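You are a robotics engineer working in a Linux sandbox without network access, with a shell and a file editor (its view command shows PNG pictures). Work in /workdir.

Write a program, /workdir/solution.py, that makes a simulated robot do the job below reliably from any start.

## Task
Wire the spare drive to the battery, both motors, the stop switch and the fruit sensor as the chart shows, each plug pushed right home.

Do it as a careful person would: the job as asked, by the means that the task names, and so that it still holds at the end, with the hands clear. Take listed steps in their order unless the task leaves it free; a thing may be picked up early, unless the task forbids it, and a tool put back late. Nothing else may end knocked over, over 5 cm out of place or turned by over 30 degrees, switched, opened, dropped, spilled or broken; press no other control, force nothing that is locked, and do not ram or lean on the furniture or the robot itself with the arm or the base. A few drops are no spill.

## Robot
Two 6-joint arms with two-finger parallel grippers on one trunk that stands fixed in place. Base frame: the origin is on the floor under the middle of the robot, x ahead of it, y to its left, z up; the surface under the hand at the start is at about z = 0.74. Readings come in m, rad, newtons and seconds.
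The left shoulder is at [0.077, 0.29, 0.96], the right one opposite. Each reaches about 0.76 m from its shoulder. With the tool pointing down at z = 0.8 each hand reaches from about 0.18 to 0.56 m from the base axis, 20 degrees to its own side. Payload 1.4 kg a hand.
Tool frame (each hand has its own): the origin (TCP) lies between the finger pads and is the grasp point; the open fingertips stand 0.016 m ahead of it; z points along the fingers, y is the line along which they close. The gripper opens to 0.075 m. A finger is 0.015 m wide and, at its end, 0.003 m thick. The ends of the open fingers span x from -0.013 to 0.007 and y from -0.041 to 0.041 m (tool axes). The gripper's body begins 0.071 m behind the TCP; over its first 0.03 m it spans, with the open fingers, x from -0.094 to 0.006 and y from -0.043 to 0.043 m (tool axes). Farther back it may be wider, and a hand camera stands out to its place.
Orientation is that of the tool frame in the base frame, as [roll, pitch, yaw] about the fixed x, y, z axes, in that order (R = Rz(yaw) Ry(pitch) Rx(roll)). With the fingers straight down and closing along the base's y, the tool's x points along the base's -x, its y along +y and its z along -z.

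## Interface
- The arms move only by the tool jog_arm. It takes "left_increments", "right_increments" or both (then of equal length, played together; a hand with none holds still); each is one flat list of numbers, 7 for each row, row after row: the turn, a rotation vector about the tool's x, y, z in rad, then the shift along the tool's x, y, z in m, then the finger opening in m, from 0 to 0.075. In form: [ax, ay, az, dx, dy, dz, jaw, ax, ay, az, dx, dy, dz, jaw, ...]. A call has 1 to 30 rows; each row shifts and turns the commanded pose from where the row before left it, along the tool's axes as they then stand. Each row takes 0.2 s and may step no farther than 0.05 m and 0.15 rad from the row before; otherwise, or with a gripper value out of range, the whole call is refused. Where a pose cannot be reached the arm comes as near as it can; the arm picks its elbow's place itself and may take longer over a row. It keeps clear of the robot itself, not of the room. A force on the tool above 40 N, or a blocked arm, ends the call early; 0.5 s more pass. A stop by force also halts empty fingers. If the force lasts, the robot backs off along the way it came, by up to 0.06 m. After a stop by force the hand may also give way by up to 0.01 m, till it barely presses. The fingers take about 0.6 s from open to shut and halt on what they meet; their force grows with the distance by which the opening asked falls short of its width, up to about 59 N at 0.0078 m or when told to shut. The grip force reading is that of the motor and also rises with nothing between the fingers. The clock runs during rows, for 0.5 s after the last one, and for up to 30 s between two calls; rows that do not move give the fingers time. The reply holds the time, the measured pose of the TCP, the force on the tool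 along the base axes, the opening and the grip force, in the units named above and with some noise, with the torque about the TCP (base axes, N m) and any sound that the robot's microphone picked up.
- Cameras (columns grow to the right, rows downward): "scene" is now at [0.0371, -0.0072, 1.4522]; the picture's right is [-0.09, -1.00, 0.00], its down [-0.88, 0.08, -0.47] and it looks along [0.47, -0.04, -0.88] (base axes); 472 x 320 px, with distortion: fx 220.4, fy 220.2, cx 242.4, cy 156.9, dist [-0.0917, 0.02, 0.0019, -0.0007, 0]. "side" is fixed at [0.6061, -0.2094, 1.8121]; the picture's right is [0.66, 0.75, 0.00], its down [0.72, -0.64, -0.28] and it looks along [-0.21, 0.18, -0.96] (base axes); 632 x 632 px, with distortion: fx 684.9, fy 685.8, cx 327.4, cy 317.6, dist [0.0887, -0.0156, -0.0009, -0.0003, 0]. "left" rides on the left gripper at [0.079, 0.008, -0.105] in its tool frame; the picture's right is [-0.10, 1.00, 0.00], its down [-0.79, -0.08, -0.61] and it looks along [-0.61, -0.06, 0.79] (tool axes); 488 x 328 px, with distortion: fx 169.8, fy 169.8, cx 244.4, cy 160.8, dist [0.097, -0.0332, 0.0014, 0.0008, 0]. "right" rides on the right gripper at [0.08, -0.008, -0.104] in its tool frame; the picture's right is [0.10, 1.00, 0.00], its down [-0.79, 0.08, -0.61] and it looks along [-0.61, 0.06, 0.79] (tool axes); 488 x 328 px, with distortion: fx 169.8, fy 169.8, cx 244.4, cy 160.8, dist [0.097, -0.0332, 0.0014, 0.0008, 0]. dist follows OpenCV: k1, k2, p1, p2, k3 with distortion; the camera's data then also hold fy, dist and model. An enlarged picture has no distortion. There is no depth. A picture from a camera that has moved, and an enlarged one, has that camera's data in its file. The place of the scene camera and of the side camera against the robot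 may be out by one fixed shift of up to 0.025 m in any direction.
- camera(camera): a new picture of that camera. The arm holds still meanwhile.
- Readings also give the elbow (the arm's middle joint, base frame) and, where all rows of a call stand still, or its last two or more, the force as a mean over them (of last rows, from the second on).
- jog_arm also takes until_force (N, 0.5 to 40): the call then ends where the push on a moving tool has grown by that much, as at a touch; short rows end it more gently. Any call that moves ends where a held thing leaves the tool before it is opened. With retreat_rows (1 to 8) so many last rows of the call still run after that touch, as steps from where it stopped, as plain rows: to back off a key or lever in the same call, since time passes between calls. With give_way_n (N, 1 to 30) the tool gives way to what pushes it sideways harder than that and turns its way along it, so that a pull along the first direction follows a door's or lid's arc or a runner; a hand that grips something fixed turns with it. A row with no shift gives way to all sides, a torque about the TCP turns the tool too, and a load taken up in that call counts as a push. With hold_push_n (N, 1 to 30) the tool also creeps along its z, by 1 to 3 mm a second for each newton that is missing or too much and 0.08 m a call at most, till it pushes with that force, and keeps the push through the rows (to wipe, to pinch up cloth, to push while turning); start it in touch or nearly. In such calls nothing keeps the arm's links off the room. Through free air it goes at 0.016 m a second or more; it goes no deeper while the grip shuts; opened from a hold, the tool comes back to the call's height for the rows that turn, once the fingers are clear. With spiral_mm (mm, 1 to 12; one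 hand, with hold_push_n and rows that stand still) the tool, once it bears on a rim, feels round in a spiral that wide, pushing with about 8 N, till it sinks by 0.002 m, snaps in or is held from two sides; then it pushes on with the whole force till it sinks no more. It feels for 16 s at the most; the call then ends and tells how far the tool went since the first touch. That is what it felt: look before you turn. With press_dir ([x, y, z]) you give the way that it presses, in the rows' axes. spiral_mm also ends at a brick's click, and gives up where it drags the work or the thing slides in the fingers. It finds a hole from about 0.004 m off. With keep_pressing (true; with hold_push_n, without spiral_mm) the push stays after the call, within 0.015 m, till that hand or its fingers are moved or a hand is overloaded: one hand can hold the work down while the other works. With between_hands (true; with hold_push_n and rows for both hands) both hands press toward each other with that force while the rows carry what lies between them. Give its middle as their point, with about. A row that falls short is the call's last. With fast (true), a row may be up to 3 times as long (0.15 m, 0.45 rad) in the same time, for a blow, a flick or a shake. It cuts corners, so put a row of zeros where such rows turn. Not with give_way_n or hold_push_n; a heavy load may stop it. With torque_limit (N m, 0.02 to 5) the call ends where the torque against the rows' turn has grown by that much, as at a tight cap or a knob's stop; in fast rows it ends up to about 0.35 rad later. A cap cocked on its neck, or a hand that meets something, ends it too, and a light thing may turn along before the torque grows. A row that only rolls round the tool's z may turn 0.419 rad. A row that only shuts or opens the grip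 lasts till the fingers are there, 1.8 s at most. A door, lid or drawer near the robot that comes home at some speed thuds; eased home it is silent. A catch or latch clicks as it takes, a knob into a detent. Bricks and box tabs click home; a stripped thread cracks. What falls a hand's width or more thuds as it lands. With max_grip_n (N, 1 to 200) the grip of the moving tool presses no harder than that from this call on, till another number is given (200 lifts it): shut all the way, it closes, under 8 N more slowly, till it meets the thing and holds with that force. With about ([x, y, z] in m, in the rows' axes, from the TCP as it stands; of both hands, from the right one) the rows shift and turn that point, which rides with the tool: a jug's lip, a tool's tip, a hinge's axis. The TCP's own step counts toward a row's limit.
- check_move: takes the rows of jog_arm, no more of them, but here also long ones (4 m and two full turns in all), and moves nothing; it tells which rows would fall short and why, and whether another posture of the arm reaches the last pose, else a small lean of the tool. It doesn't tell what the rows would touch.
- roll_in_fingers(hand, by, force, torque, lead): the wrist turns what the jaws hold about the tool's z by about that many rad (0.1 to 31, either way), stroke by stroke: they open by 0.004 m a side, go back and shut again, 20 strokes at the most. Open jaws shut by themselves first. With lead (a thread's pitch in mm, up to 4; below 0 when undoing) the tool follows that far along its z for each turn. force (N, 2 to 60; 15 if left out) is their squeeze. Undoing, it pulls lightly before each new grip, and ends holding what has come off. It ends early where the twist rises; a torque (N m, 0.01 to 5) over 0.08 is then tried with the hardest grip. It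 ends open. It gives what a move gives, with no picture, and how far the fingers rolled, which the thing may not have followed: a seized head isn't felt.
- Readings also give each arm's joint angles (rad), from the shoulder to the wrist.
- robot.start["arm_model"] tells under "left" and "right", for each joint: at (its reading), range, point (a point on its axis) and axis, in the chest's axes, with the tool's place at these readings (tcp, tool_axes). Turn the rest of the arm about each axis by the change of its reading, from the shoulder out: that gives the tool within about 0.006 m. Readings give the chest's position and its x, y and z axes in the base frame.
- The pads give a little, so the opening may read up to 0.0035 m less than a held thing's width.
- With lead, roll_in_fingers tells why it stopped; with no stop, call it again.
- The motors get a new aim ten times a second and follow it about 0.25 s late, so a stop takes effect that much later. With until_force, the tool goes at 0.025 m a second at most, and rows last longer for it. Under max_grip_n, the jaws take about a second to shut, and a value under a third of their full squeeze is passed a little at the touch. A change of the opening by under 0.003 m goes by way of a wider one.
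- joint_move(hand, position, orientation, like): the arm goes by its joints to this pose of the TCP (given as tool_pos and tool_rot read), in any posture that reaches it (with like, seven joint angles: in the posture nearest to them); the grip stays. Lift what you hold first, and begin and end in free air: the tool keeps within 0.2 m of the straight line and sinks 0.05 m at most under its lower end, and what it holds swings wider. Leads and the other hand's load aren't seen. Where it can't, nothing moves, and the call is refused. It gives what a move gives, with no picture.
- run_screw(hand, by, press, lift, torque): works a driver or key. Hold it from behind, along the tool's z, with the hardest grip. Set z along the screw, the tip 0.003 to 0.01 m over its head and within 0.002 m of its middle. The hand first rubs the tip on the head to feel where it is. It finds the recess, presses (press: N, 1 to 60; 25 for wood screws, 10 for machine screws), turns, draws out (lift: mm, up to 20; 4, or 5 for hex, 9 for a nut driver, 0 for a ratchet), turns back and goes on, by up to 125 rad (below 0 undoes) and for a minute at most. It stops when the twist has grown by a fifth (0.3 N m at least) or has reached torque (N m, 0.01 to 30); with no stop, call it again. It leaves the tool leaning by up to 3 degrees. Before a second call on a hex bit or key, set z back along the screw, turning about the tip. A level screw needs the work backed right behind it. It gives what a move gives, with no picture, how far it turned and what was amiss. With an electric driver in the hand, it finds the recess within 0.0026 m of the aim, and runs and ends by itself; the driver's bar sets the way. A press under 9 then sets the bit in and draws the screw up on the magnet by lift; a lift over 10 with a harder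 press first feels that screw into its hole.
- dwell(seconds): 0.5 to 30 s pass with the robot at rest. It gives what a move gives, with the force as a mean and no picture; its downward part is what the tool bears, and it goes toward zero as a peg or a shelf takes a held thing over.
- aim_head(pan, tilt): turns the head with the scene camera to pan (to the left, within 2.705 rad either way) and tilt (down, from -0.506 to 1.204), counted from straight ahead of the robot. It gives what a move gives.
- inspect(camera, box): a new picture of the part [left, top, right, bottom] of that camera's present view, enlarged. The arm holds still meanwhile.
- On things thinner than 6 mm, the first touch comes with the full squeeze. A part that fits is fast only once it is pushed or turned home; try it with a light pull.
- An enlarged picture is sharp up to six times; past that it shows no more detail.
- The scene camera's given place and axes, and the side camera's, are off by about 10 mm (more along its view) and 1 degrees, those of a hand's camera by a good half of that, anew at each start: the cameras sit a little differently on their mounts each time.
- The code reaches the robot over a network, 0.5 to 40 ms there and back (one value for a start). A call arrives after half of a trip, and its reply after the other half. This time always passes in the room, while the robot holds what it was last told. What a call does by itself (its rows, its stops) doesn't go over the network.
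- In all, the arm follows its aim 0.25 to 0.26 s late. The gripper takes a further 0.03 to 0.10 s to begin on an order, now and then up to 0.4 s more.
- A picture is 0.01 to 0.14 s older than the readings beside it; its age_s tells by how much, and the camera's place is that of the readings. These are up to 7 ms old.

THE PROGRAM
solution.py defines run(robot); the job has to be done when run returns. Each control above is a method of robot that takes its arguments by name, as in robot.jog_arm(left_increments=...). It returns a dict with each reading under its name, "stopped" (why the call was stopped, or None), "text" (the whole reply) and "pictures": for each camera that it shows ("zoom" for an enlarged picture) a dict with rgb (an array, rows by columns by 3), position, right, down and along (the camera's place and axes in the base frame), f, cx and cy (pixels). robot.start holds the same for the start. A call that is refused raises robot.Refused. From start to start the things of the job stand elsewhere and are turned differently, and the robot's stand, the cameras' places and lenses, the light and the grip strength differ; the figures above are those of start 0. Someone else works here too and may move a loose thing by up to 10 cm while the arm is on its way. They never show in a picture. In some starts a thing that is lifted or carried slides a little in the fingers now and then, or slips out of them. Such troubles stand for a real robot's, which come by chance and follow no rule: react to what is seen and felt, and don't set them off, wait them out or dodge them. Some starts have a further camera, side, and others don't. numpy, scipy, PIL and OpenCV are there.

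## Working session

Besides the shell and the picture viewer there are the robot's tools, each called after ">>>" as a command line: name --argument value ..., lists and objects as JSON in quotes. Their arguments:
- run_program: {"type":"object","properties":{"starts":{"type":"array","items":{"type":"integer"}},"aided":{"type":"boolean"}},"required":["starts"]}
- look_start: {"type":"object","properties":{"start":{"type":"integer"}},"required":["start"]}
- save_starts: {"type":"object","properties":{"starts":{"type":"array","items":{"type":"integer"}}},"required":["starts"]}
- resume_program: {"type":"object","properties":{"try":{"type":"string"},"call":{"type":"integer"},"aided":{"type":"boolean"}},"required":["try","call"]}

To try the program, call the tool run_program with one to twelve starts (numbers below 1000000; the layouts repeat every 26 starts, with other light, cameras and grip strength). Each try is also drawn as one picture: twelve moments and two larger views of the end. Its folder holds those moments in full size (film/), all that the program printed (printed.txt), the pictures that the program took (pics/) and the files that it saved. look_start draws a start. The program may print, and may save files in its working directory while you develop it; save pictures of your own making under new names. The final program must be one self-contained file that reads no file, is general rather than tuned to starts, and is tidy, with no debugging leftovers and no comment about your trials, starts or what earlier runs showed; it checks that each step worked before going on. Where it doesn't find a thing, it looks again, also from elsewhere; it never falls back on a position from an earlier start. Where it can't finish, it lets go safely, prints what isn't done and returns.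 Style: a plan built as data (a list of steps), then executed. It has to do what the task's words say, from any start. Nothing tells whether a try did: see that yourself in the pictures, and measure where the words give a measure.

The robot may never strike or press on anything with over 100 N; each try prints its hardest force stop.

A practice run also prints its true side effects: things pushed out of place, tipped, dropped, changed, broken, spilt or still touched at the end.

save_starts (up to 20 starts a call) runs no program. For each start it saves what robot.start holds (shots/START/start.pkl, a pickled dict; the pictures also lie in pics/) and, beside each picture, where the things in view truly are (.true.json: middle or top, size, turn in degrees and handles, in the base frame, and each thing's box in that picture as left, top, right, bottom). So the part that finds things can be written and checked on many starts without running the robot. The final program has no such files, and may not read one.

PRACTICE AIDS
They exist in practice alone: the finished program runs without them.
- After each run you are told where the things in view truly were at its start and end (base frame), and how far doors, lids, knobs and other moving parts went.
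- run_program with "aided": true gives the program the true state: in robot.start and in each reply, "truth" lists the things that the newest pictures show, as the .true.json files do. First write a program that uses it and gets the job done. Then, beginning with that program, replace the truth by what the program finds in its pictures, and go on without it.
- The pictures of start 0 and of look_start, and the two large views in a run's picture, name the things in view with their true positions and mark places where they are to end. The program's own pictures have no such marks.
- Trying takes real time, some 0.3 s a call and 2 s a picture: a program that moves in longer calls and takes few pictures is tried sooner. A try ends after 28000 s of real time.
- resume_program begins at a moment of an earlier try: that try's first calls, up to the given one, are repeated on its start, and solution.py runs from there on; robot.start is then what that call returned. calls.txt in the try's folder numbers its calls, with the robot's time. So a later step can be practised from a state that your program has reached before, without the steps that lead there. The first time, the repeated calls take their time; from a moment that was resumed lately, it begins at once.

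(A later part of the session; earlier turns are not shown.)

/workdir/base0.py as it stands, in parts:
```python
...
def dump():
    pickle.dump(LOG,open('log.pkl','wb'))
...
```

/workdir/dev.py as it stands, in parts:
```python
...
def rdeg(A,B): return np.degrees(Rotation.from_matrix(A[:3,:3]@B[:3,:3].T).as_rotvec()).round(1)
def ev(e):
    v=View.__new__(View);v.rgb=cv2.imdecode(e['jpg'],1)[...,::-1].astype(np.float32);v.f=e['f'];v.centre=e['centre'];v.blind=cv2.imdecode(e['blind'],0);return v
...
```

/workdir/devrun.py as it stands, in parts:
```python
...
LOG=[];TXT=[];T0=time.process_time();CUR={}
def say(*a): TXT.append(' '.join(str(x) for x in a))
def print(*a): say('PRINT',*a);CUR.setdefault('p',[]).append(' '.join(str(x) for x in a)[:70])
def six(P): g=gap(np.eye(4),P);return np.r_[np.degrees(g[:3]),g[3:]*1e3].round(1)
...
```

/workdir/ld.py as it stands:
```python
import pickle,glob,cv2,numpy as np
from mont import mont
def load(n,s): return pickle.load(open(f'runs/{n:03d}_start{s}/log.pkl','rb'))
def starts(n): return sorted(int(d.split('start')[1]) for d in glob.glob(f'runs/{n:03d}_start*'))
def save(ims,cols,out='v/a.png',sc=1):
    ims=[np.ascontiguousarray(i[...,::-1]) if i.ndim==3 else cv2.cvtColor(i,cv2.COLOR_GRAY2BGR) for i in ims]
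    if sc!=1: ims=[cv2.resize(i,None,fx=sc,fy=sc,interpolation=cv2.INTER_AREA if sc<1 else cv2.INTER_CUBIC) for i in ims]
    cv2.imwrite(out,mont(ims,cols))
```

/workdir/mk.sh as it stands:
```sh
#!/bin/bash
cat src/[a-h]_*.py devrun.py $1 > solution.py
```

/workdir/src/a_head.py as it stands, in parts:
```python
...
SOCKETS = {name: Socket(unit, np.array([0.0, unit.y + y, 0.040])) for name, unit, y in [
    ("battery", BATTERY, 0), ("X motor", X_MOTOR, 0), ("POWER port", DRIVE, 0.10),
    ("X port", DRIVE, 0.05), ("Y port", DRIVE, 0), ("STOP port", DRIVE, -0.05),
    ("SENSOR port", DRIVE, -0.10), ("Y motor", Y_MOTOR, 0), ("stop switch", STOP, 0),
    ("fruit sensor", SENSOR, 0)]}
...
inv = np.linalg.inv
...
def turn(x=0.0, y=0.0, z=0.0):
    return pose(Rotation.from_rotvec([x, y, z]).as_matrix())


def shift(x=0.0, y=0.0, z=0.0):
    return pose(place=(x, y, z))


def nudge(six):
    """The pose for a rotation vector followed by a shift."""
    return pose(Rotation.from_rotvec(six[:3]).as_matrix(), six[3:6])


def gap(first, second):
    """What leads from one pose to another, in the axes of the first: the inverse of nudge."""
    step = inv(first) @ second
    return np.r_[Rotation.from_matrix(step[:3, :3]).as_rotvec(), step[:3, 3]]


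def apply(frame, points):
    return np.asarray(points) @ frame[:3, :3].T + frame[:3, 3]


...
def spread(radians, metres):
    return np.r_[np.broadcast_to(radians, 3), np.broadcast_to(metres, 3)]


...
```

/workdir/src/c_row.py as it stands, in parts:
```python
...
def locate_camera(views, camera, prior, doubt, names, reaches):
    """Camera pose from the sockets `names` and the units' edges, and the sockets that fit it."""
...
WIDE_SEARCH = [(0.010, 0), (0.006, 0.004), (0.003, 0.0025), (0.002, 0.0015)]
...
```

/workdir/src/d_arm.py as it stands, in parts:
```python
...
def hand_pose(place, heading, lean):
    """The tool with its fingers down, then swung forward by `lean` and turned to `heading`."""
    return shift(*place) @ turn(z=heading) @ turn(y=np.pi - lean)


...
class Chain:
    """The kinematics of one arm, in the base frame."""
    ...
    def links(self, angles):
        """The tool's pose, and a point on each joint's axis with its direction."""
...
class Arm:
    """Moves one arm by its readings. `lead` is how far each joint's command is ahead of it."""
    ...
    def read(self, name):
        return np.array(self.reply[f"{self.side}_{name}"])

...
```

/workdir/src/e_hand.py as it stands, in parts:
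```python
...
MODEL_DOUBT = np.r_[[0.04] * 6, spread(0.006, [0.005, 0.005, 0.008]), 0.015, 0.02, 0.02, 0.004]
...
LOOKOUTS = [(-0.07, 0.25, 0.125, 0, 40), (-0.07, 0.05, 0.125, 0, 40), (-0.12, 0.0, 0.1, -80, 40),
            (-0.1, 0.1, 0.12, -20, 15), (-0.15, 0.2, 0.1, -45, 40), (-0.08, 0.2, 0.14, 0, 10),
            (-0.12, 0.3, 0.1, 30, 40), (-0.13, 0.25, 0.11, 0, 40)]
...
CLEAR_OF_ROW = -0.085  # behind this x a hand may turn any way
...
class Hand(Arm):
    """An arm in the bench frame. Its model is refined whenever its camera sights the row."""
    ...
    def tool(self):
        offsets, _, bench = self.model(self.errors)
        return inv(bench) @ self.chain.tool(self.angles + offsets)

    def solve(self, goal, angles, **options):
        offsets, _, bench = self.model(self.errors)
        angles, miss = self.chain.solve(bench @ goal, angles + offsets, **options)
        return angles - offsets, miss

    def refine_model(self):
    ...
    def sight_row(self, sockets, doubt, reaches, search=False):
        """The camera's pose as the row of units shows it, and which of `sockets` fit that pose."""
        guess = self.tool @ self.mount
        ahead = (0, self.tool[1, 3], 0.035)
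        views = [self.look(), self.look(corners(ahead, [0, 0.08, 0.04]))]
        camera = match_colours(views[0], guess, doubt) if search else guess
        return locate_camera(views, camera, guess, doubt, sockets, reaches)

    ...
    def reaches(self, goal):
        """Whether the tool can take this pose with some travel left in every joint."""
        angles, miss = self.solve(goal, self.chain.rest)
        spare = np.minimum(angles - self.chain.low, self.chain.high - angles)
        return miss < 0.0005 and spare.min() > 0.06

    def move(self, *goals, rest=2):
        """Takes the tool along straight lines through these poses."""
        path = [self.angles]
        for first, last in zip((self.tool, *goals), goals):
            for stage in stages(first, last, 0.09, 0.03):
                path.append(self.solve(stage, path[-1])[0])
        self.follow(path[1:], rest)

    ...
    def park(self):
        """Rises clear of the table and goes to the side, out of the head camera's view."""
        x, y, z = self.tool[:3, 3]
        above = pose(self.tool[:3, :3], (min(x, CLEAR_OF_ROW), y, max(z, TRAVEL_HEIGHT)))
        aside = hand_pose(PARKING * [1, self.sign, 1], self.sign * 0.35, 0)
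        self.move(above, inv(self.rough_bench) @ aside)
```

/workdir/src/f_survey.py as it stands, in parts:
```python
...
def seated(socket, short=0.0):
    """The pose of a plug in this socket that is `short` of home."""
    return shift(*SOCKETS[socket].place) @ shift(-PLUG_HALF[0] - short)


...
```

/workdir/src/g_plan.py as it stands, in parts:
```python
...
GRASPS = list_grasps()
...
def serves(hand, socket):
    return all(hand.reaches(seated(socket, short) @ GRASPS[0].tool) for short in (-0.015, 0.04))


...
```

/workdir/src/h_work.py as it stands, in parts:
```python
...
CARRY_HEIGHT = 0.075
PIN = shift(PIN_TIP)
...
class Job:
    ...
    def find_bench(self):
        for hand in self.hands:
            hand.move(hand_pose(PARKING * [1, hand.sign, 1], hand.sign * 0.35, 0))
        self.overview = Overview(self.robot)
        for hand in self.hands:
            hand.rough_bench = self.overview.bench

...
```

```bash
cd /workdir && awk '{print $4}' runs/018_start0/calls.txt | sort | uniq -c; cat > t8.py <<'E'
from dev import *
import json,sys
L=load(18,0)
st=pickle.load(open('shots/0/start.pkl','rb'))
txt=open('runs/018_start0/log.txt').read().split('\n')
class RB: start=st
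H={s:Hand(RB,s) for s in('left','right')}
hs=[e for e in L if e['k']=='hands'][0]
for h,er in zip(H.values(),hs['errors']): h.rough_bench=hs['bench'];h.errors=er
def side(n):
    for i in range(n,0,-1):
        if 'MOVE' in txt[i]: return txt[i].split()[4]
D=[]
for e in L:
    if e['k']!='row': continue
    s=side(e['n']);h=H[s];ang,miss=h.solve(e['guess']@inv(h.mount),h.chain.rest)
    vs=[ev(v) for v in e['views']]
    cam,soc=locate_camera(vs,e['guess'],e['guess'],spread(0.03,0.008),e['names'],WIDE_SEARCH)
    F=txt[e['n']]
    D.append((e['n'],s,ang,cam,soc,e['guess']))
    if len(D)%6==0: print(e['n'],s,len(soc),len(e['sockets']),(1e3*(cam[:3,3]-e['guess'][:3,3])).round(1),rdeg(cam,e['guess']),(cam@inv(h.mount))[:3,3].round(3))
pickle.dump(D,open('t8.pkl','wb'))
E
time python t8.py
```

```text
      1 aim_head
   1232 inspect
   1242 jog_arm
17 left 5 5 [-2.  -1.  -1.2] [ 0.2  0.5 -0.5] [-0.029  0.098  0.055]
26 left 5 5 [-0.6 -0.8 -0.9] [ 0.1  0.2 -0.3] [-0.03   0.1    0.058]
36 left 5 5 [-3.4 -1.5 -0.7] [ 0.1  1.  -0.7] [-0.02   0.1    0.054]
53 left 1 1 [-0.5  1.7 -0.9] [-0.  -0.1  0.1] [-0.03   0.32   0.052]
73 right 5 0 [-0.9 -1.2 -5. ] [-0.4  0.3 -0.2] [-0.037  0.052  0.046]
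80 right 4 0 [-1.6 -0.2 -4.5] [-0.3  0.4 -0.3] [-0.037  0.05   0.052]
88 right 5 0 [-1.6 -0.5 -6.1] [-0.3  0.  -0.1] [-0.038  0.044  0.047]
95 right 5 5 [-3.2  1.1 -5. ] [-0.4 -0.   0.1] [-0.037  0.049  0.047]
113 right 5 3 [-2.8  0.9 -4.3] [-0.5  0.4  0. ] [-0.04   0.05   0.048]
121 right 4 0 [-1.  -0.3 -4.3] [-0.4  0.6 -0.2] [-0.041  0.048  0.05 ]
129 right 5 5 [-2.3  0.7 -3.8] [-0.3  0.4  0.1] [-0.04   0.05   0.047]
137 right 4 0 [-0.9 -1.1 -3.7] [-0.4  1.  -0.1] [-0.04   0.041  0.055]
145 right 4 0 [-4.3  1.8 -4.7] [-0.3  0.5  0.2] [-0.029  0.05   0.052]
162 right 5 0 [-1.3 -0.9 -4.9] [-0.4  0.9 -0.1] [-0.048  0.051  0.036]
169 right 4 0 [-1.  -0.8 -3.9] [-0.4  1.  -0.1] [-0.043  0.056  0.062]
177 right 4 0 [-0.6 -0.7 -3.6] [-0.4  0.8 -0.3] [-0.036  0.05   0.052]
234 left 5 5 [ 0.8  1.2 -1.1] [0.3 0.6 0.1] [-0.039  0.05   0.054]
242 left 5 5 [-0.4 -0.9 -0.1] [ 0.3  0.7 -0.2] [-0.032  0.048  0.06 ]
250 left 5 5 [-1.1 -0.8  0.1] [ 0.3  1.  -0.4] [-0.03   0.05   0.055]
267 left 2 2 [-0.1 -0.3 -1.2] [ 0.1 -0.3 -0.1] [-0.031  0.196  0.061]
274 left 2 2 [-0.  -0.4 -1.5] [ 0.  -0.4 -0.1] [-0.031  0.197  0.056]
307 left 3 3 [ 1.2  1.3 -1.3] [0.1 0.6 0. ] [-0.041  0.001  0.056]
315 left 3 3 [ 0.5 -0.4 -0.3] [ 0.1  0.9 -0.3] [-0.04   0.001  0.057]
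344 right 4 4 [-0.3 -0.7 -1.2] [-0.2 -0.1 -0.1] [-0.042 -0.294  0.053]
361 right 4 4 [-3.1 -1.6 -1.1] [ 0.1  0.9 -0.3] [-0.024 -0.295  0.056]
385 right 2 2 [-0.6 -0.3 -2.2] [-0.2  0.6 -0.1] [-0.039 -0.05   0.05 ]
401 right 2 2 [-1.7  1.6 -1.7] [-0.2  0.7  0.3] [-0.039 -0.047  0.053]
417 right 2 0 [-6.2  4.3 -3. ] [-0.   1.   0.6] [-0.023 -0.05   0.052]
440 left 3 0 [-2.6  0.5 -6.3] [ 0.4  0.1 -0.1] [-0.046 -0.098  0.046]
447 left 3 0 [-2.9  0.4 -5.3] [ 0.4 -0.  -0.2] [-0.051 -0.098  0.049]
454 left 3 0 [-3.2  0.6 -6.8] [ 0.4 -0.1 -0.2] [-0.05  -0.098  0.046]
461 left 2 0 [-0.9  2.  -6.6] [0.5 0.  0.1] [-0.042 -0.097  0.044]
480 left 1 0 [-0.4  2.  -4.7] [0.4 0.6 0.1] [-0.043 -0.092  0.024]
487 left 2 0 [-1.2  2.3 -5.2] [0.6 0.3 0.1] [-0.042 -0.107  0.057]
494 left 1 0 [-0.5  1.9 -6. ] [0.5 0.1 0.1] [-0.044 -0.09   0.026]
513 left 3 0 [-2.5  0.4 -5.3] [ 0.3 -0.1 -0. ] [-0.056 -0.098  0.047]
520 left 2 0 [-0.9  1.9 -6.3] [0.5 0.1 0. ] [-0.05  -0.103  0.045]
527 left 2 0 [-1.5  2.  -6.4] [ 0.5  0.1 -0. ] [-0.045 -0.11   0.06 ]
534 left 2 0 [-1.   2.1 -5.7] [ 0.5  0.2 -0. ] [-0.045 -0.112  0.06 ]
553 left 2 0 [-0.8  2.2 -6.2] [ 0.4  0.1 -0.1] [-0.042 -0.098  0.046]
562 left 1 0 [ 0.2  2.5 -4.4] [ 0.6 -0.7  0.6] [-0.03  -0.1    0.052]
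569 left 2 0 [-2.7  0.7 -4.1] [ 0.4  0.1 -0.3] [-0.036 -0.102  0.047]
576 left 2 0 [-2.9  0.1 -5.1] [ 0.4  0.1 -0.1] [-0.039 -0.102  0.047]
595 left 1 0 [-0.7  2.2 -4.9] [ 0.3 -0.1  0. ] [-0.037 -0.099  0.053]
603 left 1 0 [-3.5  0.1 -5. ] [ 0.4 -0.2 -0.1] [-0.032 -0.104  0.052]
610 left 1 0 [-3.   0.7 -4.5] [ 0.4  0.1 -0.3] [-0.035 -0.098  0.05 ]
617 left 1 0 [-3.   1.1 -4.4] [ 0.3 -0.  -0.4] [-0.038 -0.099  0.053]
636 left 2 0 [-2.9 -0.1 -4.6] [ 0.3  0.  -0.2] [-0.039 -0.101  0.046]
real	0m37.057s
user	0m36.983s
sys	0m0.115s
```

```bash
cd /workdir && sed -n '233,257p;264,284p;306,326p;341,365p;376,421p' runs/018_start0/log.txt | cut -c1-85
```

```text
232    pin [  0.9   0.5  -0.5 -24.5  -3.9  -1.6] F [-2.5  2.1  1.1] held [-1.  -2.1  
233    pin [-0.2 -0.1  0.7 -4.1  3.2  1.3] F [-2.3  2.1  0.5] held [-0.6 -2.   0.3  1
234    pin [ 0.5  0.4 -0.5 -5.6 -0.2 -1.8] F [ 1.1 -1.  -0.8] held [-0.6 -2.   0.5  1
235    pin [-0.2 -0.1  0.1 -5.4 -0.3 -1.7] F [ 0.5  1.  -2.3] held [-0.6 -2.   0.3  1
236    pin [ 0.9  0.6 -0.2 -7.7  1.7 -0.3] F [-0.5  0.6 -2.5] held [-0.6 -2.   0.4  1
237    push 0 
238    pin [ 0.8 -0.2 -0.3  0.3 -1.6  6.6] F [-1.9  1.3  0. ] held [-0.9 -2.   0.9  1
239    pin [  0.3  -0.    0.1 -12.8   1.5   3.8] F [ 2.9 -1.9 -0.7] held [-0.6 -2.1  
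240    pin [ 0.3 -0.1 -0.  -4.8 -0.9  0.7] F [ 0.3  1.  -1.2] held [-0.7 -2.2  0.6  1
241    push 0 
242    pin [-0.3 -0.3 -0.3  1.  -2.4  4.5] F [-2.8  2.5  0.7] held [-0.5 -2.   0.4  1
243    pin [  0.2   0.4   0.1 -11.1   1.4  -3.2] F [ 3.  -2.2 -1.1] held [-0.6 -2.1  
244    pin [ 0.5 -0.5 -0.  -4.8 -0.5  2.2] F [ 0.  -0.5  0.7] held [-0.7 -2.   0.7  1
245    pin [-0.3 -0.2  0.  -5.9 -1.9  1.5] F [-0.6 -0.7  1.1] held [-0.6 -2.1  0.2  1
246    pin [-0.2 -0.2  0.1 -4.7  0.  -0.3] F [ 1.3 -2.  -0.4] held [-0.6 -2.2  0.2  1
247    push 0 
248    pin [ 0.2 -0.3 -0.6  2.7 -0.4  1.5] F [-3.9  2.9  0.7] held [-0.7 -2.   0.6  1
249    push 3 
250    pin [-0.1  0.4 -0.1  3.5  0.2 -0.2] F [-6.7  1.9  0.5] held [-0.6 -2.   0.4  1
251    push 11 14
252    TEXT heard: snap
253    pin [ 0.6  1.5  0.6 13.5  0.8 -0.4] F [-19.3   3.4   2.3] held [-0.6 -1.9  0.4
254    relaxed [ 1.2 -3.2 -0.1]
255    relaxed [ 1.2 -3.2 -0.1]
256    SEAT X port 0.1
263    pin [  0.1  -1.   -0.6 -22.3  -1.1   3.9] F [-2.7  0.5  1.3] held [-0.4 -0.2  
264    pin [ 0.1 -0.2  0.3 -4.6  2.  -1.3] F [ 2.  -0.4 -1.2] held [-0.4 -0.1  0.3  1
265    pin [ 0.3 -0.2  0.1 -4.9 -0.  -0.6] F [ 0.2  0.8 -2.3] held [-0.5 -0.2  0.4  1
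266    push 0 
267    pin [ 0.2 -0.1 -0.5  2.7 -2.7  5.7] F [-3.3 -0.2  1.1] held [-0.4 -0.   0.3  1
268    pin [ 0.1  0.1 -0.1 -8.2 -0.3  3.5] F [ 3.1 -0.7 -1.7] held [-0.4 -0.   0.1  1
269    pin [-0.  -0.3  0.  -5.3 -1.2  0.6] F [-0.9  0.7 -1.9] held [-0.4 -0.1  0.2  1
270    pin [ 0.1 -0.1 -0.2 -4.4 -1.5  1.2] F [-2.3  0.5  1.3] held [-0.4 -0.   0.2  1
271    pin [-0.2  0.1  0.2 -5.9  0.3 -1.6] F [ 1.9 -1.2 -0.1] held [-0.4 -0.2  0.2  1
272    pin [-0.1 -0.1  0.  -4.4 -0.1 -0.4] F [-0.6  0.5 -1.2] held [-0.5 -0.2  0.2  1
273    push 0 
274    pin [-0.  -0.1 -0.2  2.8 -0.9  1.4] F [-3.7  0.   0. ] held [-0.4 -0.1  0.1  1
275    push 3 
276    pin [ 0.1  0.3 -0.1  4.  -0.  -0.7] F [-6.  -0.4 -0.3] held [-0.5 -0.1  0.2  1
277    push 11 14
278    TEXT heard: snap
279    pin [ 0.5  4.3  0.7 14.7  0.2 -0.1] F [-20.5   1.4   2.9] held [-0.8  1.8  0.3
280    relaxed [ 0.9 -1.9  1.4]
281    relaxed [ 0.9 -1.9  1.4]
282     weak find 349 blue 0.64 0.99 True
283    SEAT X motor -0.1
305    pin [ -1.1  -0.2   0.3 -23.2  -2.    5.3] F [-1.8  2.   0.9] held [-0.7 -1.1  
306    pin [-0.3 -0.   0.1 -3.3  1.9  0.3] F [-3.   2.6  0.5] held [-0.6 -1.2  0.9  0
307    pin [-0.1  0.3  0.2 -5.3  1.  -0.8] F [-1.9  3.8  0.2] held [-0.7 -1.1  0.9  0
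308    pin [ 0.2  0.4 -0.1 -4.3 -0.3 -0.1] F [-2.3  2.5  1. ] held [-0.7 -1.1  1.   0
309    push 0 
310    pin [-0.4  0.3 -0.4  0.  -2.6  0.9] F [-3.6  1.7  1.4] held [-0.5 -1.1  0.5  0
311    push 3 
312    pin [-0.4 -0.5 -0.2  2.2 -2.8  2.9] F [-6.4  2.1 -0.4] held [-0.6 -1.2  0.5  0
313    pin [  1.   -0.1   0.1 -13.7  -0.1  -8.2] F [ 2.7 -2.5 -1.5] held [-0.8 -1.2  
314    pin [-0.9  1.  -0.2 -7.3 -3.1  2.3] F [-1.6  2.3  0. ] held [-0.5 -1.1  0.4  0
315    pin [ 0.1  0.1 -0.3 -4.1  0.8  0.5] F [-0.5 -0.7  0.2] held [-0.5 -1.2  0.5  0
316    push 0 
317    pin [ 0.3 -0.4 -0.1  2.1 -0.4  2.1] F [-2.6  2.2  0.7] held [-0.6 -1.1  0.5  0
318    push 3 
319    pin [ 0.3  0.1  0.1  3.1  0.4 -0.1] F [-6.   2.7 -0.4] held [-0.6 -0.9  0.5  0
320    push 11 14
321    TEXT heard: snap
322    pin [ 0.3  0.1  0.3 16.4  4.6  4.1] F [-18.2   3.4   0.9] held [-0.5 -0.9  0.4
323    relaxed [ 0.1 -0.2  0.4]
324    relaxed [ 0.1 -0.2  0.4]
325    SEAT Y port -1.4
340     weak find 415 white 0.70 0.94 True
341     weak find 416 white 0.63 0.92 True
342    pin [ -0.3  -0.7  -0.  -23.6  -2.   -0.2] F [-1.2 -0.7  1.9] held [-0.  -0.7  
343     weak find 418 white 0.63 0.93 True
344    pin [ 0.   0.2 -0.1 -5.9  0.6 -1.4] F [-0.9  0.  -2.3] held [ 0.  -0.7  0.3 -0
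345     weak find 420 white 0.63 0.93 True
346    pin [ 0.3  0.6  0.1 -6.3  1.3 -1.1] F [ 0.3  0.5 -2.4] held [ 0.2 -0.7 -0.3 -0
347     weak find 422 white 0.63 0.96 True
348    pin [ 0.7 -0.3 -0.2 -5.1  0.2  0.6] F [-2.1  0.2  0.3] held [ 0.  -0.7 -0.  -0
349    push 0 
350     weak find 424 white 0.63 0.94 True
351    pin [ 0.6  0.2 -0.1  1.6 -0.1  2.4] F [-3.3  0.5  1.8] held [ 0.1 -0.7  0.1 -0
352    push 3 
353     weak find 426 white 0.64 0.96 True
354    pin [ 0.3  0.4 -0.   2.8  0.  -0. ] F [-5.  -0.5 -1.4] held [ 0.  -0.5  0.  -0
355    push 6 
356     weak find 428 white 0.63 0.94 True
357    pin [0.  0.4 0.  3.2 0.  0.1] F [-6.9 -0.8 -1.8] held [ 0.1 -0.5 -0.1 -0.7  0.
358    push 11 14
359    TEXT heard: snap
360     weak find 430 white 0.63 0.92 True
361    pin [ 0.   3.1 -0.1 10.7  0.  -0.5] F [-20.6  -0.4   2. ] held [ 0.1 -0.6  0. 
362    relaxed [ 1.9  0.7 -1.9]
363    relaxed [ 1.9  0.7 -1.9]
364    SEAT stop switch -1.6
375     weak find 445 white 0.70 0.84 True
376     weak find 446 white 0.66 0.93 True
377    pin [ -3.    6.3   0.2 -25.4  -1.5  -8.2] F [-3.2 -3.2  0.3] held [ 0.8  0.1 -
378     weak find 448 white 0.66 0.95 True
379    pin [ 0.4  0.6 -0.1 -5.7 -0.6 -1.4] F [ 1.4  2.1 -1.6] held [ 0.4  0.3 -0.2 -0
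380     weak find 450 white 0.68 0.98 True
381    pin [ 0.3 -0.3 -0.3 -3.7 -2.   1. ] F [ 0.  -1.   0.9] held [ 0.3  0.4 -0.1 -0
382     weak find 452 white 0.70 0.98 True
383    pin [-0.5 -0.2  0.  -5.3 -0.9  1.5] F [-0.6 -0.8  0.7] held [ 0.3  0.4 -0.1 -0
384     weak find 454 white 0.67 0.98 True
385    pin [-0.2  0.2  0.  -6.   0.3 -1.5] F [ 2.1  1.3 -0.6] held [ 0.3  0.4 -0.1 -0
386    push 0 
387     weak find 456 white 0.71 0.98 True
388    pin [-0.  -0.3  0.3  0.8  2.6  2.2] F [-3.2 -2.5  0.8] held [ 0.3  0.3 -0.1 -0
389    push 3 
390     weak find 458 white 0.73 0.98 True
391    pin [-0.1 -0.2  0.6  1.3  2.8  2.5] F [-7.1 -2.4  1.9] held [ 0.3  0.3 -0.2 -0
392    push 6 
393     weak find 460 white 0.70 0.99 True
394    pin [ 0.2 -0.  -0.3  3.5  2.3  2.2] F [-10.9  -2.3   1.3] held [ 0.3  0.3 -0.1
395    push 8 
396     weak find 462 white 0.71 0.98 True
397    pin [-0.6 -1.3 -0.9  7.1  1.1  5.4] F [-11.1  -1.6   2.1] held [ 0.3  0.3 -0.2
398     weak find 464 white 0.67 0.98 True
399    pin [-0.8  0.7  1.3 -9.6  2.1 -5.2] F [ 2.8  2.2 -2.5] held [ 0.4  0.3 -0.1 -0
400     weak find 466 white 0.70 0.98 True
401    pin [ 0.6 -0.2  0.2 -5.5  3.5  2. ] F [-1.1 -1.   0.1] held [ 0.4  0.4 -0.1 -0
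402     weak find 468 white 0.68 0.97 True
403    pin [ 0.1 -0.3 -0.4 -4.5 -1.4  1.2] F [-0.3  0.9  0.9] held [ 0.4  0.3 -0.1 -0
404     weak find 470 white 0.69 0.97 True
405    pin [ 0.2 -0.1 -0.4 -4.5 -0.5  1.2] F [-0.1 -0.6  1.8] held [ 0.3  0.3 -0.1 -0
406     weak find 472 white 0.68 0.98 True
407    pin [ 0.1  0.1  0.1 -4.9  0.1 -0.6] F [-2.1 -1.2 -0.3] held [ 0.3  0.4 -0.1 -0
408    push 0 
409     weak find 474 white 0.70 0.97 True
410    pin [ 0.3 -0.2 -0.2  1.5  0.5  2.2] F [-3.2 -3.3 -0.1] held [ 0.3  0.3 -0.  -0
411    push 3 
412     weak find 476 white 0.70 0.98 True
413    pin [-0.2  0.5  0.1  3.1 -0.1 -0.1] F [-6.8 -2.2  0.8] held [ 0.3  0.5 -0.1 -0
414    push 11 14
415    TEXT heard: snap
416     weak find 478 white 0.70 0.94 True
417    pin [-1.5 -1.5 -1.2 14.7 -1.8  4.7] F [-18.8  -3.5   1.3] held [ 0.7  0.4 -0.6
418    relaxed [-1.7  1.7  0.4]
419    relaxed [-1.7  1.7  0.4]
420    SEAT STOP port 0.3
```

```bash
cd /workdir && cat > exp9.py <<'E'

MV=[];CAL=[]
_play=Arm.play
def play(self,commands,rest,pace=1,**o):
    a0=self.angles.copy();l0=self.lead.copy()
    try: _play(self,commands,rest,pace,**o)
    finally: MV.append(dict(side=self.side,a0=a0,l0=l0,cmds=commands,a1=self.angles.copy(),tag=CUR.get('tag'),F=self.read('ft_force'),M=self.read('moment')))
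Arm.play=play
def _run(robot):
    job=Job(robot);job.find_bench()
    rng=np.random.default_rng(1)
    for h in job.hands:
        CUR['tag']='cal'
        looks=LOOKOUTS[:2]+[(-0.05,-0.1,0.1,0,40),(-0.1,-0.15,0.1,-60,40),(-0.2,-0.25,0.09,-70,40),(-0.2,-0.05,0.08,-45,40),(-0.2,0.1,0.08,-80,40),(-0.2,0.15,0.08,60,40),(-0.2,0.4,0.08,70,40),(-0.1,0.45,0.08,-30,40),(-0.06,0.38,0.09,0,40),(-0.1,0.3,0.08,70,40)]+LOOKOUTS[2:]
        for x,y,z,hd,ln in looks:
            goal=hand_pose((x,h.sign*y-h.rough_bench[1,3],z),*np.radians([h.sign*hd,ln]))
            if not h.reaches(goal): say('no reach',h.side,x,y,z,hd);continue
            try: h.move(goal,rest=3)
            except Setback as e: say('stop',h.side,x,y,z,hd,h.angles,e);continue
            doubt=spread(0.04,[0.015,0.02,0.01])/(1+min(len(h.fixes),2))
            for search in (False,True)[len(h.fixes)<2:]:
                cam,soc=h.sight_row(SOCKETS,doubt,WIDE_SEARCH,search)
                if len(soc)>=3:
                    h.fixes.append((h.angles,cam));h.refine_model();break
            CAL.append(dict(side=h.side,angles=h.angles,lead=h.lead,cam=cam,n=len(soc),look=(x,y,z,hd,ln),F=h.read('ft_force'),M=h.read('moment')))
        h.jaw=0.015
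        for name in SOCKETS:
            if not serves(h,name): continue
            CUR['tag']='far'
            h.move(shift(CLEAR_OF_ROW,SOCKETS[name].place[1],CARRY_HEIGHT)@GRASPS[0].tool)
            for k,d in enumerate((0.075,0.06,0.05,0.043,0.037)):
                CUR['tag']=(name,k)
                goal=shift(0,*rng.normal(0,0.001,2))@shift(z=0.005)@seated(name,d)@GRASPS[0].tool
                h.move(goal);MV[-1]['goal']=h.solve(goal,h.angles)[0];MV[-1]['err']=six(inv(goal@inv(GRASPS[0].tool)@PIN)@h.tool@inv(GRASPS[0].tool)@PIN)
            CUR['tag']='far'
            h.move(shift(CLEAR_OF_ROW,SOCKETS[name].place[1],CARRY_HEIGHT)@GRASPS[0].tool)
        h.park()
        LOG.append(dict(k='hand',side=h.side,bench=h.rough_bench,errors=h.errors,mount=h.told_mount))
    LOG.append(dict(k='mv',mv=MV,cal=CAL))
E
./mk.sh exp9.py
```

```text
(no output)
```

>>> run_program --starts '[0,3,7]'

```text
start 0: the program ran to its end; ended at 280 s after 239 calls; force stops 0; side effects: none; picture: runs/019_start0/film.png
truly, at the start (base frame, m): red lead middle [0.282, 0.125, 0.743]; red plug middle [0.293, 0.357, 0.748], turned 135.0 degrees; red plug middle [0.271, -0.108, 0.748], turned 51.0 degrees; blue lead middle [0.432, -0.202, 0.743]; blue plug middle [0.451, 0.03, 0.748], turned 39.0 degrees; blue plug middle [0.414, -0.434, 0.748], turned 119.0 degrees; yellow lead middle [0.285, -0.085, 0.743]; yellow plug middle [0.304, 0.147, 0.748], turned 105.0 degrees; yellow plug middle [0.266, -0.317, 0.748], turned 143.0 degrees; white lead middle [0.363, -0.215, 0.743]; white plug middle [0.366, 0.018, 0.748], turned 82.0 degrees; white plug middle [0.36, -0.448, 0.748], turned 51.0 degrees; green lead middle [0.422, 0.232, 0.743]; green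 plug middle [0.439, 0.465, 0.748], turned 60.0 degrees; green plug middle [0.404, 0.0, 0.748], turned 64.0 degrees
truly, at the end (base frame, m): red lead middle [0.282, 0.125, 0.743]; red plug middle [0.293, 0.357, 0.748], turned 135.0 degrees; red plug middle [0.271, -0.108, 0.748], turned 51.0 degrees; blue lead middle [0.432, -0.202, 0.743]; blue plug middle [0.451, 0.03, 0.748], turned 39.0 degrees; blue plug middle [0.414, -0.434, 0.748], turned 119.0 degrees; yellow lead middle [0.285, -0.085, 0.743]; yellow plug middle [0.304, 0.147, 0.748], turned 105.0 degrees; yellow plug middle [0.266, -0.317, 0.748], turned 143.0 degrees; white lead middle [0.363, -0.215, 0.743]; white plug middle [0.366, 0.018, 0.748], turned 82.0 degrees; white plug middle [0.36, -0.448, 0.748], turned 51.0 degrees; green lead middle [0.422, 0.232, 0.743]; green plug middle [0.439, 0.465, 0.748], turned 60.0 degrees; green plug middle [0.404, 0.0, 0.748], turned 64.0 degrees
moves None cpu 19 None None

start 3: the program ran to its end; ended at 272 s after 240 calls; force stops 0; side effects: none; picture: runs/019_start3/film.png
truly, at the start (base frame, m): red lead middle [0.402, 0.097, 0.743]; red plug middle [0.459, 0.323, 0.748], turned 145.0 degrees; red plug middle [0.339, -0.127, 0.748], turned 97.0 degrees; blue lead middle [0.451, -0.298, 0.743]; blue plug middle [0.452, -0.066, 0.748], turned 43.0 degrees; blue plug middle [0.451, -0.531, 0.748], turned 124.0 degrees; yellow lead middle [0.316, -0.228, 0.743]; yellow plug middle [0.326, 0.005, 0.748], turned 106.0 degrees; yellow plug middle [0.307, -0.46, 0.748], turned 142.0 degrees; white lead middle [0.415, -0.232, 0.743]; white plug middle [0.424, 0.001, 0.748], turned 94.0 degrees; white plug middle [0.407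, -0.465, 0.748], turned 87.0 degrees; green lead middle [0.401, 0.033, 0.744]; green plug middle [0.393, 0.266, 0.748], turned 41.0 degrees; green plug middle [0.402, -0.2, 0.748], turned 120.0 degrees; wiring chart middle [0.697, -0.206, 0.873], turned -94.0 degrees
truly, at the end (base frame, m): red lead middle [0.402, 0.097, 0.743]; red plug middle [0.459, 0.323, 0.748], turned 145.0 degrees; red plug middle [0.339, -0.127, 0.748], turned 97.0 degrees; blue lead middle [0.451, -0.298, 0.743]; blue plug middle [0.452, -0.066, 0.748], turned 43.0 degrees; blue plug middle [0.451, -0.531, 0.748], turned 124.0 degrees; yellow lead middle [0.316, -0.228, 0.743]; yellow plug middle [0.326, 0.005, 0.748], turned 106.0 degrees; yellow plug middle [0.307, -0.46, 0.748], turned 142.0 degrees; white lead middle [0.415, -0.232, 0.743]; white plug middle [0.424, 0.001, 0.748], turned 94.0 degrees; white plug middle [0.407, -0.465, 0.748], turned 87.0 degrees; green lead middle [0.401, 0.033, 0.744]; green plug middle [0.393, 0.266, 0.748], turned 41.0 degrees; green plug middle [0.402, -0.2, 0.748], turned 120.0 degrees
moves None cpu 21 None None

start 7: the program ran to its end; ended at 288 s after 234 calls; force stops 0; side effects: none; picture: runs/019_start7/film.png
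truly, at the start (base frame, m): red lead middle [0.341, 0.178, 0.743]; red plug middle [0.361, 0.41, 0.748], turned 78.0 degrees; red plug middle [0.334, -0.055, 0.748], turned 101.0 degrees; blue lead middle [0.499, -0.144, 0.743]; blue plug middle [0.486, 0.088, 0.748], turned 46.0 degrees; blue plug middle [0.512, -0.376, 0.748], turned 127.0 degrees; yellow lead middle [0.362, -0.082, 0.743]; yellow plug middle [0.363, 0.151, 0.748], turned 90.0 degrees; yellow plug middle [0.365, -0.315, 0.748], turned 106.0 degrees; white lead middle [0.403, -0.154, 0.743]; white plug middle [0.435, 0.076, 0.748], turned 72.0 degrees; white plug middle [0.382, -0.386, 0.748], turned 79.0 degrees; green lead middle [0.427, 0.141, 0.743]; green plug middle [0.467, 0.37, 0.748], turned -59.0 degrees; green plug middle [0.39, -0.087, 0.748], turned -121.0 degrees
truly, at the end (base frame, m): red lead middle [0.341, 0.178, 0.743]; red plug middle [0.361, 0.41, 0.748], turned 78.0 degrees; red plug middle [0.334, -0.055, 0.748], turned 101.0 degrees; blue lead middle [0.499, -0.144, 0.743]; blue plug middle [0.486, 0.088, 0.748], turned 46.0 degrees; blue plug middle [0.512, -0.376, 0.748], turned 127.0 degrees; yellow lead middle [0.362, -0.082, 0.743]; yellow plug middle [0.363, 0.151, 0.748], turned 90.0 degrees; yellow plug middle [0.365, -0.315, 0.748], turned 106.0 degrees; white lead middle [0.403, -0.154, 0.743]; white plug middle [0.435, 0.076, 0.748], turned 72.0 degrees; white plug middle [0.382, -0.386, 0.748], turned 79.0 degrees; green lead middle [0.427, 0.141, 0.743]; green plug middle [0.467, 0.37, 0.748], turned -59.0 degrees; green plug middle [0.39, -0.087, 0.748], turned -121.0 degrees
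moves None cpu 19 None None
```

```bash
cd /workdir; ls -l --time-style=full-iso runs/019*/log.txt; cat runs/019*/log.txt | cut -c1-200
```

```text
-rw-r--r-- 1 agent agent 33 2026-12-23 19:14:58.496587964 +0000 runs/019_start0/log.txt
-rw-r--r-- 1 agent agent 34 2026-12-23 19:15:03.915180090 +0000 runs/019_start3/log.txt
-rw-r--r-- 1 agent agent  0 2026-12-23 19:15:05.546604007 +0000 runs/019_start7/log.txt
0 no reach left -0.2 0.15 0.08 600 no reach right -0.2 0.15 0.08 60
```

```bash
cd /workdir && cat > t9.py <<'E'
from dev import *
def lever(ch,ang):
    tool,piv,ax=ch.links(ang)
    pts=np.vstack([piv[2],piv[3],piv[4],apply(tool,[0,0,-0.09])]);m=np.array([1.0,0.6,0.6,1.2]);first=[2,3,4,6]
    return np.array([sum(mm*np.cross(p-piv[i],[0,0,-9.81])@ax[i] for p,mm,f in zip(pts,m,first) if f>i) for i in range(6)])
for s in (0,3,7):
    L=load(19,s);st=[e for e in L if e['k']=='start'][0]['start'];cal=[e for e in L if e['k']=='mv'][0]['cal']
    for hh in [e for e in L if e['k']=='hand']:
        ch=Chain(st,hh['side']);C=[c for c in cal if c['side']==hh['side'] and c['n']>=3]
        tau=[lever(ch,c['angles']) for c in C]
        for name,fl,bl in (('base',0,0),('flex',1,0),('flex+back',1,1)):
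            dz=np.r_[MODEL_DOUBT,fl*np.array([1,1,1,8,8,8])*0.004+1e-9,[bl*0.003+1e-9]*6]
            def errs(x):
                b=hh['bench']@turn(z=x[12])@shift(*x[13:16]);m=hh['mount']@nudge(x[6:12])
                return np.array([gap(b@c['cam']@inv(m),ch.tool(c['angles']+x[:6]+x[16:22]*t-x[22:28]*np.sign(c['lead']))) for c,t in zip(C,tau)])
            r=least_squares(lambda u:np.r_[u,(errs(u*dz)/spread(.004,.001)).ravel()],np.zeros(28),loss='soft_l1',f_scale=2)
            x=r.x*dz;e=errs(x)
            print(s,hh['side'],len(C),name,'rms',np.degrees(e[:,:3].std(0)).round(2),(e[:,3:].std(0)*1e3).round(1),'max',(abs(e[:,3:]).max()*1e3).round(1),'flex',(x[16:22]*1e3).round(1) if fl else '','back',(x[22:]*1e3).round(1) if bl else '')
print([c['n'] for c in cal]);print(np.array(tau).round(1))
E
python t9.py
```

```text
0 left 15 base rms [0.25 0.22 0.21] [1.1 1.3 0.8] max 2.8 flex  back 
0 left 15 flex rms [0.22 0.13 0.2 ] [0.9 1.2 0.5] max 2.1 flex [  0.    1.7  -1.1   8.1 -10.   -0.5] back 
0 left 15 flex+back rms [0.24 0.12 0.13] [0.7 0.7 0.6] max 1.7 flex [ 0.   1.6 -0.3  6.3 -3.3 -2.5] back [ 2.5  0.5 -0.6 -0.2  1.7  0.5]
0 right 13 base rms [0.41 0.46 0.31] [0.9 1.1 0.8] max 1.7 flex  back 
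0 right 13 flex rms [0.41 0.36 0.29] [0.8 1.1 0.7] max 1.9 flex [ 0.   1.7 -1.7  8.9  1.1 13.5] back 
0 right 13 flex+back rms [0.35 0.34 0.23] [0.6 0.5 0.7] max 1.3 flex [-0.   1.8 -0.1  4.6 15.7  6.4] back [ 3.2 -0.7 -1.8  0.6  1.7  1.3]
3 left 10 base rms [0.08 0.26 0.17] [0.8 1.  0.6] max 2.0 flex  back 
3 left 10 flex rms [0.06 0.21 0.16] [0.8 0.8 0.5] max 1.8 flex [ 0.   1.  -0.5  8.4 -6.6 -0.2] back 
3 left 10 flex+back rms [0.08 0.22 0.11] [0.6 0.6 0.5] max 1.7 flex [ 0.   1.  -0.1  6.4 -0.6  0. ] back [ 1.7  0.3 -0.6  0.2  1.3  0.9]
3 right 14 base rms [0.24 0.33 0.24] [0.9 0.9 0.6] max 2.3 flex  back 
3 right 14 flex rms [0.2  0.34 0.2 ] [0.6 0.8 0.4] max 1.2 flex [  0.    1.3   0.6   3.8 -17.9   1.2] back 
3 right 14 flex+back rms [0.18 0.29 0.15] [0.7 0.5 0.4] max 1.4 flex [  0.    0.9   1.8   4.8 -10.9  -5.1] back [ 1.8  1.1  0.1 -2.3  2.2 -0. ]
7 left 15 base rms [0.25 0.25 0.24] [1.5 1.3 1. ] max 4.9 flex  back 
7 left 15 flex rms [0.26 0.19 0.23] [1.3 1.3 0.8] max 4.2 flex [ 0.   1.3 -0.2  5.5 16.5 -2.4] back 
7 left 15 flex+back rms [0.26 0.18 0.17] [0.9 0.5 0.6] max 2.9 flex [-0.   1.2  1.5  3.8 26.5 -4.4] back [ 3.   0.6 -1.  -0.6  2.1  0. ]
7 right 13 base rms [0.26 0.43 0.3 ] [0.7 1.1 0.8] max 1.7 flex  back 
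7 right 13 flex rms [0.21 0.31 0.27] [0.7 1.2 0.6] max 2.1 flex [-0.   2.  -2.3  4.3  0.1  1. ] back 
7 right 13 flex+back rms [0.2  0.23 0.25] [0.9 0.7 0.5] max 2.7 flex [-0.   1.8 -1.8  4.6  4.9 -2. ] back [ 2.1  0.9 -1.4 -3.4  1.9  0.4]
[7, 9, 7, 3, 2, 4, 5, 4, 1, 6, 5, 1, 4, 4, 3, 6, 4, 8, 6, 9, 8, 4, 2, 5, 3, 1, 0, 1, 3, 2, 5, 6, 3, 7, 3, 8]
[[ 0.   8.   6.1  1.2 -0.   0. ]
 [ 0.  10.4  6.5  1.1 -0.1 -0. ]
 [ 0.  14.1  6.8  1.  -0.1 -0. ]
 [ 0.  13.3  6.7  1.2  0.  -0. ]
 [ 0.   9.4  5.6  1.2 -0.  -0. ]
 [ 0.   6.8  5.2  1.   0.1  0. ]
 [ 0.   8.8  5.6  1.2  0.  -0. ]
 [ 0.  10.4  6.1  1.   0.1  0. ]
 [ 0.  10.5  6.   0.4  0.  -0. ]
 [ 0.   6.2  5.6  1.1  0.1  0. ]
 [ 0.  10.4  6.   0.2  0.1 -0. ]
 [ 0.   6.8  5.6  1.1 -0.1 -0. ]
 [ 0.   6.1  5.9  1.3 -0.  -0. ]]
```

```bash
cd /workdir && cat > t10.py <<'E'
from dev import *
for s in (0,3):
    L=load(19,s);mv=[e for e in L if e['k']=='mv'][0]['mv']
    for m in mv:
        if isinstance(m['tag'],tuple) and m['tag'][0] in('battery','X motor','X port','SENSOR port','stop switch') and (s==0 or m['side']=='left'):
            print(m['side'][0],m['tag'][0][:6],m['tag'][1],'d',((m['a1']-m['a0'])*1e3).round(0).astype(int),'lead',((m['cmds'][-1]-m['a1'])*1e3).round(0).astype(int),'err',m['err'][3:])
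E
python t10.py
```

```text
l batter 0 d [   0  112   52 -154    7   -1] lead [ -5  11  17 -15  11  -9] err [ 0.6 -0.3 -0.5]
l batter 1 d [  7  50 -62  -2   7  10] lead [ 4 15 -9 23  8  5] err [ 4.4 -0.4  2.9]
l batter 2 d [ -3  21 -42  24  -3  -5] lead [ -7  15  -9  21 -11 -11] err [3.5 0.5 2.3]
l batter 3 d [  9  18 -22   5   3  15] lead [  5  16 -16  25  12   2] err [ 1.8 -0.9  1.4]
l batter 4 d [ -7  20 -36  32  -1 -11] lead [ -4  13  -6   0  12 -11] err [ 0.2  1.3 -0.2]
l X moto 0 d [   9  109   56 -144   18    8] lead [  5  13  15 -40   9  -2] err [-5.4  1.8 -3.9]
l X moto 1 d [-20  38 -63 -19  -9 -22] lead [ -6  19  -9 -11 -15 -10] err [ 4.5 -0.7  4.3]
l X moto 2 d [-13  26 -33   8 -18 -10] lead [ -7  17 -15  26  -5 -11] err [ 2.3 -2.2  2.1]
l X moto 3 d [ -7  23 -27  16   1  -8] lead [-10  14 -13  13  -7 -11] err [-0.3 -0.9 -0.1]
l X moto 4 d [-11  15 -24   5  -7  -3] lead [ -3  15 -14  16  -8 -11] err [0.8 0.7 0.4]
l X port 0 d [   3   84   61 -123    8    6] lead [ -1   8  13 -24   7  -1] err [-3.   2.4 -4.2]
l X port 1 d [-29  18 -69  15 -18 -30] lead [ -5  15  -5  15  -9 -11] err [ 2.9 -2.1  2.6]
l X port 2 d [-18  25 -28   0  -7 -18] lead [ -8  12  -5 -21 -13 -13] err [ 1.6 -1.9  1.1]
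l X port 3 d [ -8  24 -21  -7  -3  -9] lead [-11  11 -10 -14 -15 -13] err [ 0.8 -2.   0.3]
l X port 4 d [-19   4 -21   7 -11 -13] lead [ -3  13  -8  19 -10 -11] err [ 3.3 -0.7  1.7]
l SENSOR 0 d [ 10  60  52 -88   4  12] lead [  8   9  19 -17   3  11] err [ 1.   0.9 -1.5]
l SENSOR 1 d [-28  28 -57   9  -9 -31] lead [ -3  13  -6  11 -17  -7] err [3.  1.  1.7]
l SENSOR 2 d [-19  13 -29  -2 -16 -21] lead [ -3  14  -5 -16  -9  -6] err [ 3.4 -1.   2.4]
l SENSOR 3 d [ -8   8 -13   2  -3 -12] lead [ -6  17 -18  22 -12  -7] err [ 0.8 -0.1  0.9]
l SENSOR 4 d [ -5  24 -46  28   0  -5] lead [ -9  13  -6   4 -15 -10] err [-0.3 -0.1  0.9]
r X port 0 d [  17   30   58 -115   -4    8] lead [  7  35   2  -1 -12  12] err [1.1 1.5 6.8]
r X port 1 d [-41  41 -35  -7 -14 -42] lead [  2  15 -21  26 -12  -3] err [ 3.1 -3.3 -1. ]
r X port 2 d [-12  24 -55  27 -10 -16] lead [-2 10 -9 15 -9 -3] err [ 2.1 -1.2 -1.1]
r X port 3 d [-14   9 -20  -2  -6  -9] lead [ -2  11  -2 -20  -9 -10] err [3.3 0.9 1.3]
r X port 4 d [ -6  12 -17   2  -2 -12] lead [ -6  12 -10  17 -11  -7] err [ 1.4  0.4 -0.1]
r SENSOR 0 d [  12   67   59 -130   -4   15] lead [  4  23  10 -16 -12   4] err [-1.1  0.4  1.4]
r SENSOR 1 d [-35  28 -49   1 -27 -40] lead [ -4  25 -20  22   0  -5] err [0.2 1.1 2.3]
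r SENSOR 2 d [-15  36 -46  19   1 -13] lead [ -8  13  -6   3  -1 -10] err [0.2 0.4 0.3]
r SENSOR 3 d [-18  12 -17  -3 -15 -15] lead [ -5  14 -11 -22  -5  -9] err [ 0.2  0.3 -0.1]
r SENSOR 4 d [-12  13 -24  -2  -4  -7] lead [ -5  14  -6 -16  -1 -12] err [2.8 1.8 1.8]
r stop s 0 d [   6  134   69 -221   -5    4] lead [  3  11   9   7 -12  11] err [1.9 1.1 0.7]
r stop s 1 d [-11  50 -63   5  -8 -10] lead [ -1  10 -17  44  -5  -3] err [ 4.6 -1.   2.2]
r stop s 2 d [  6  31 -40  38   2   5] lead [  7  15 -16   9  15  14] err [-1.9  0.8 -1.4]
r stop s 3 d [ -6  19 -33   9   2   3] lead [ -3  16 -11   1  12  10] err [ 0.1 -1.2  0.4]
r stop s 4 d [  7  22 -25  -5   3   7] lead [  5  13 -10 -13  10   2] err [2.5 0.8 1.3]
l batter 0 d [  10  114   34 -159   15    3] lead [ 6  1 18  9  9 12] err [ 4.5 -1.6 -0. ]
l batter 1 d [-17  35 -60  13  -9 -12] lead [ -7  16  -9  33 -14 -11] err [ 6.5 -1.6  5. ]
l batter 2 d [-10  23 -44  38  -9 -12] lead [-10  12  -5  15 -12  -8] err [ 3.1 -1.6  1.7]
l batter 3 d [ -8  17 -32  13  -4   7] lead [-3 14 -4 12 -9  5] err [ 3.9 -0.2  2.4]
l batter 4 d [ -6  18 -23   3   0 -12] lead [ -6  12  -4  15 -14 -12] err [3.8 0.  1.9]
l X moto 0 d [   4   84   51 -122    6    8] lead [ 11  10  24 -30  12  11] err [ 0.5  1.8 -1.3]
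l X moto 1 d [-24  28 -42  -9 -14 -25] lead [ -5  18 -17 -15 -11 -10] err [0.6 0.9 0.8]
l X moto 2 d [-18  23 -33   0  -9 -21] lead [ -5  14 -18  27 -13  -5] err [1.4 0.8 0.1]
l X moto 3 d [-10  17 -22  11  -9  -9] lead [ -8  15 -19  17 -10  -7] err [-1.3  0.6 -1.1]
l X moto 4 d [ -7  15 -32  11  -5  -8] lead [ -8  14 -11  13 -10  -6] err [ 0.2 -0.8  0.3]
l X port 0 d [  3  63  59 -96   5  12] lead [  7  11  10 -21   7   6] err [-1.7  3.4 -3.6]
l X port 1 d [-27  24 -66   8  -3 -36] lead [ -4  13 -15  25 -22  -5] err [3.4 1.6 0.6]
l X port 2 d [-17  17 -33  22 -17 -15] lead [ -6  14  -9   1 -13 -10] err [-0.2  1.8  0.3]
l X port 3 d [-13  20 -20 -12 -10 -14] lead [ -4  16 -18 -17  -8  -7] err [ 0.1  1.9 -0.8]
l X port 4 d [-11   1 -12   2  -5 -15] lead [ -4  21 -25  20  -8  -4] err [-0.3  2.2 -0. ]
```

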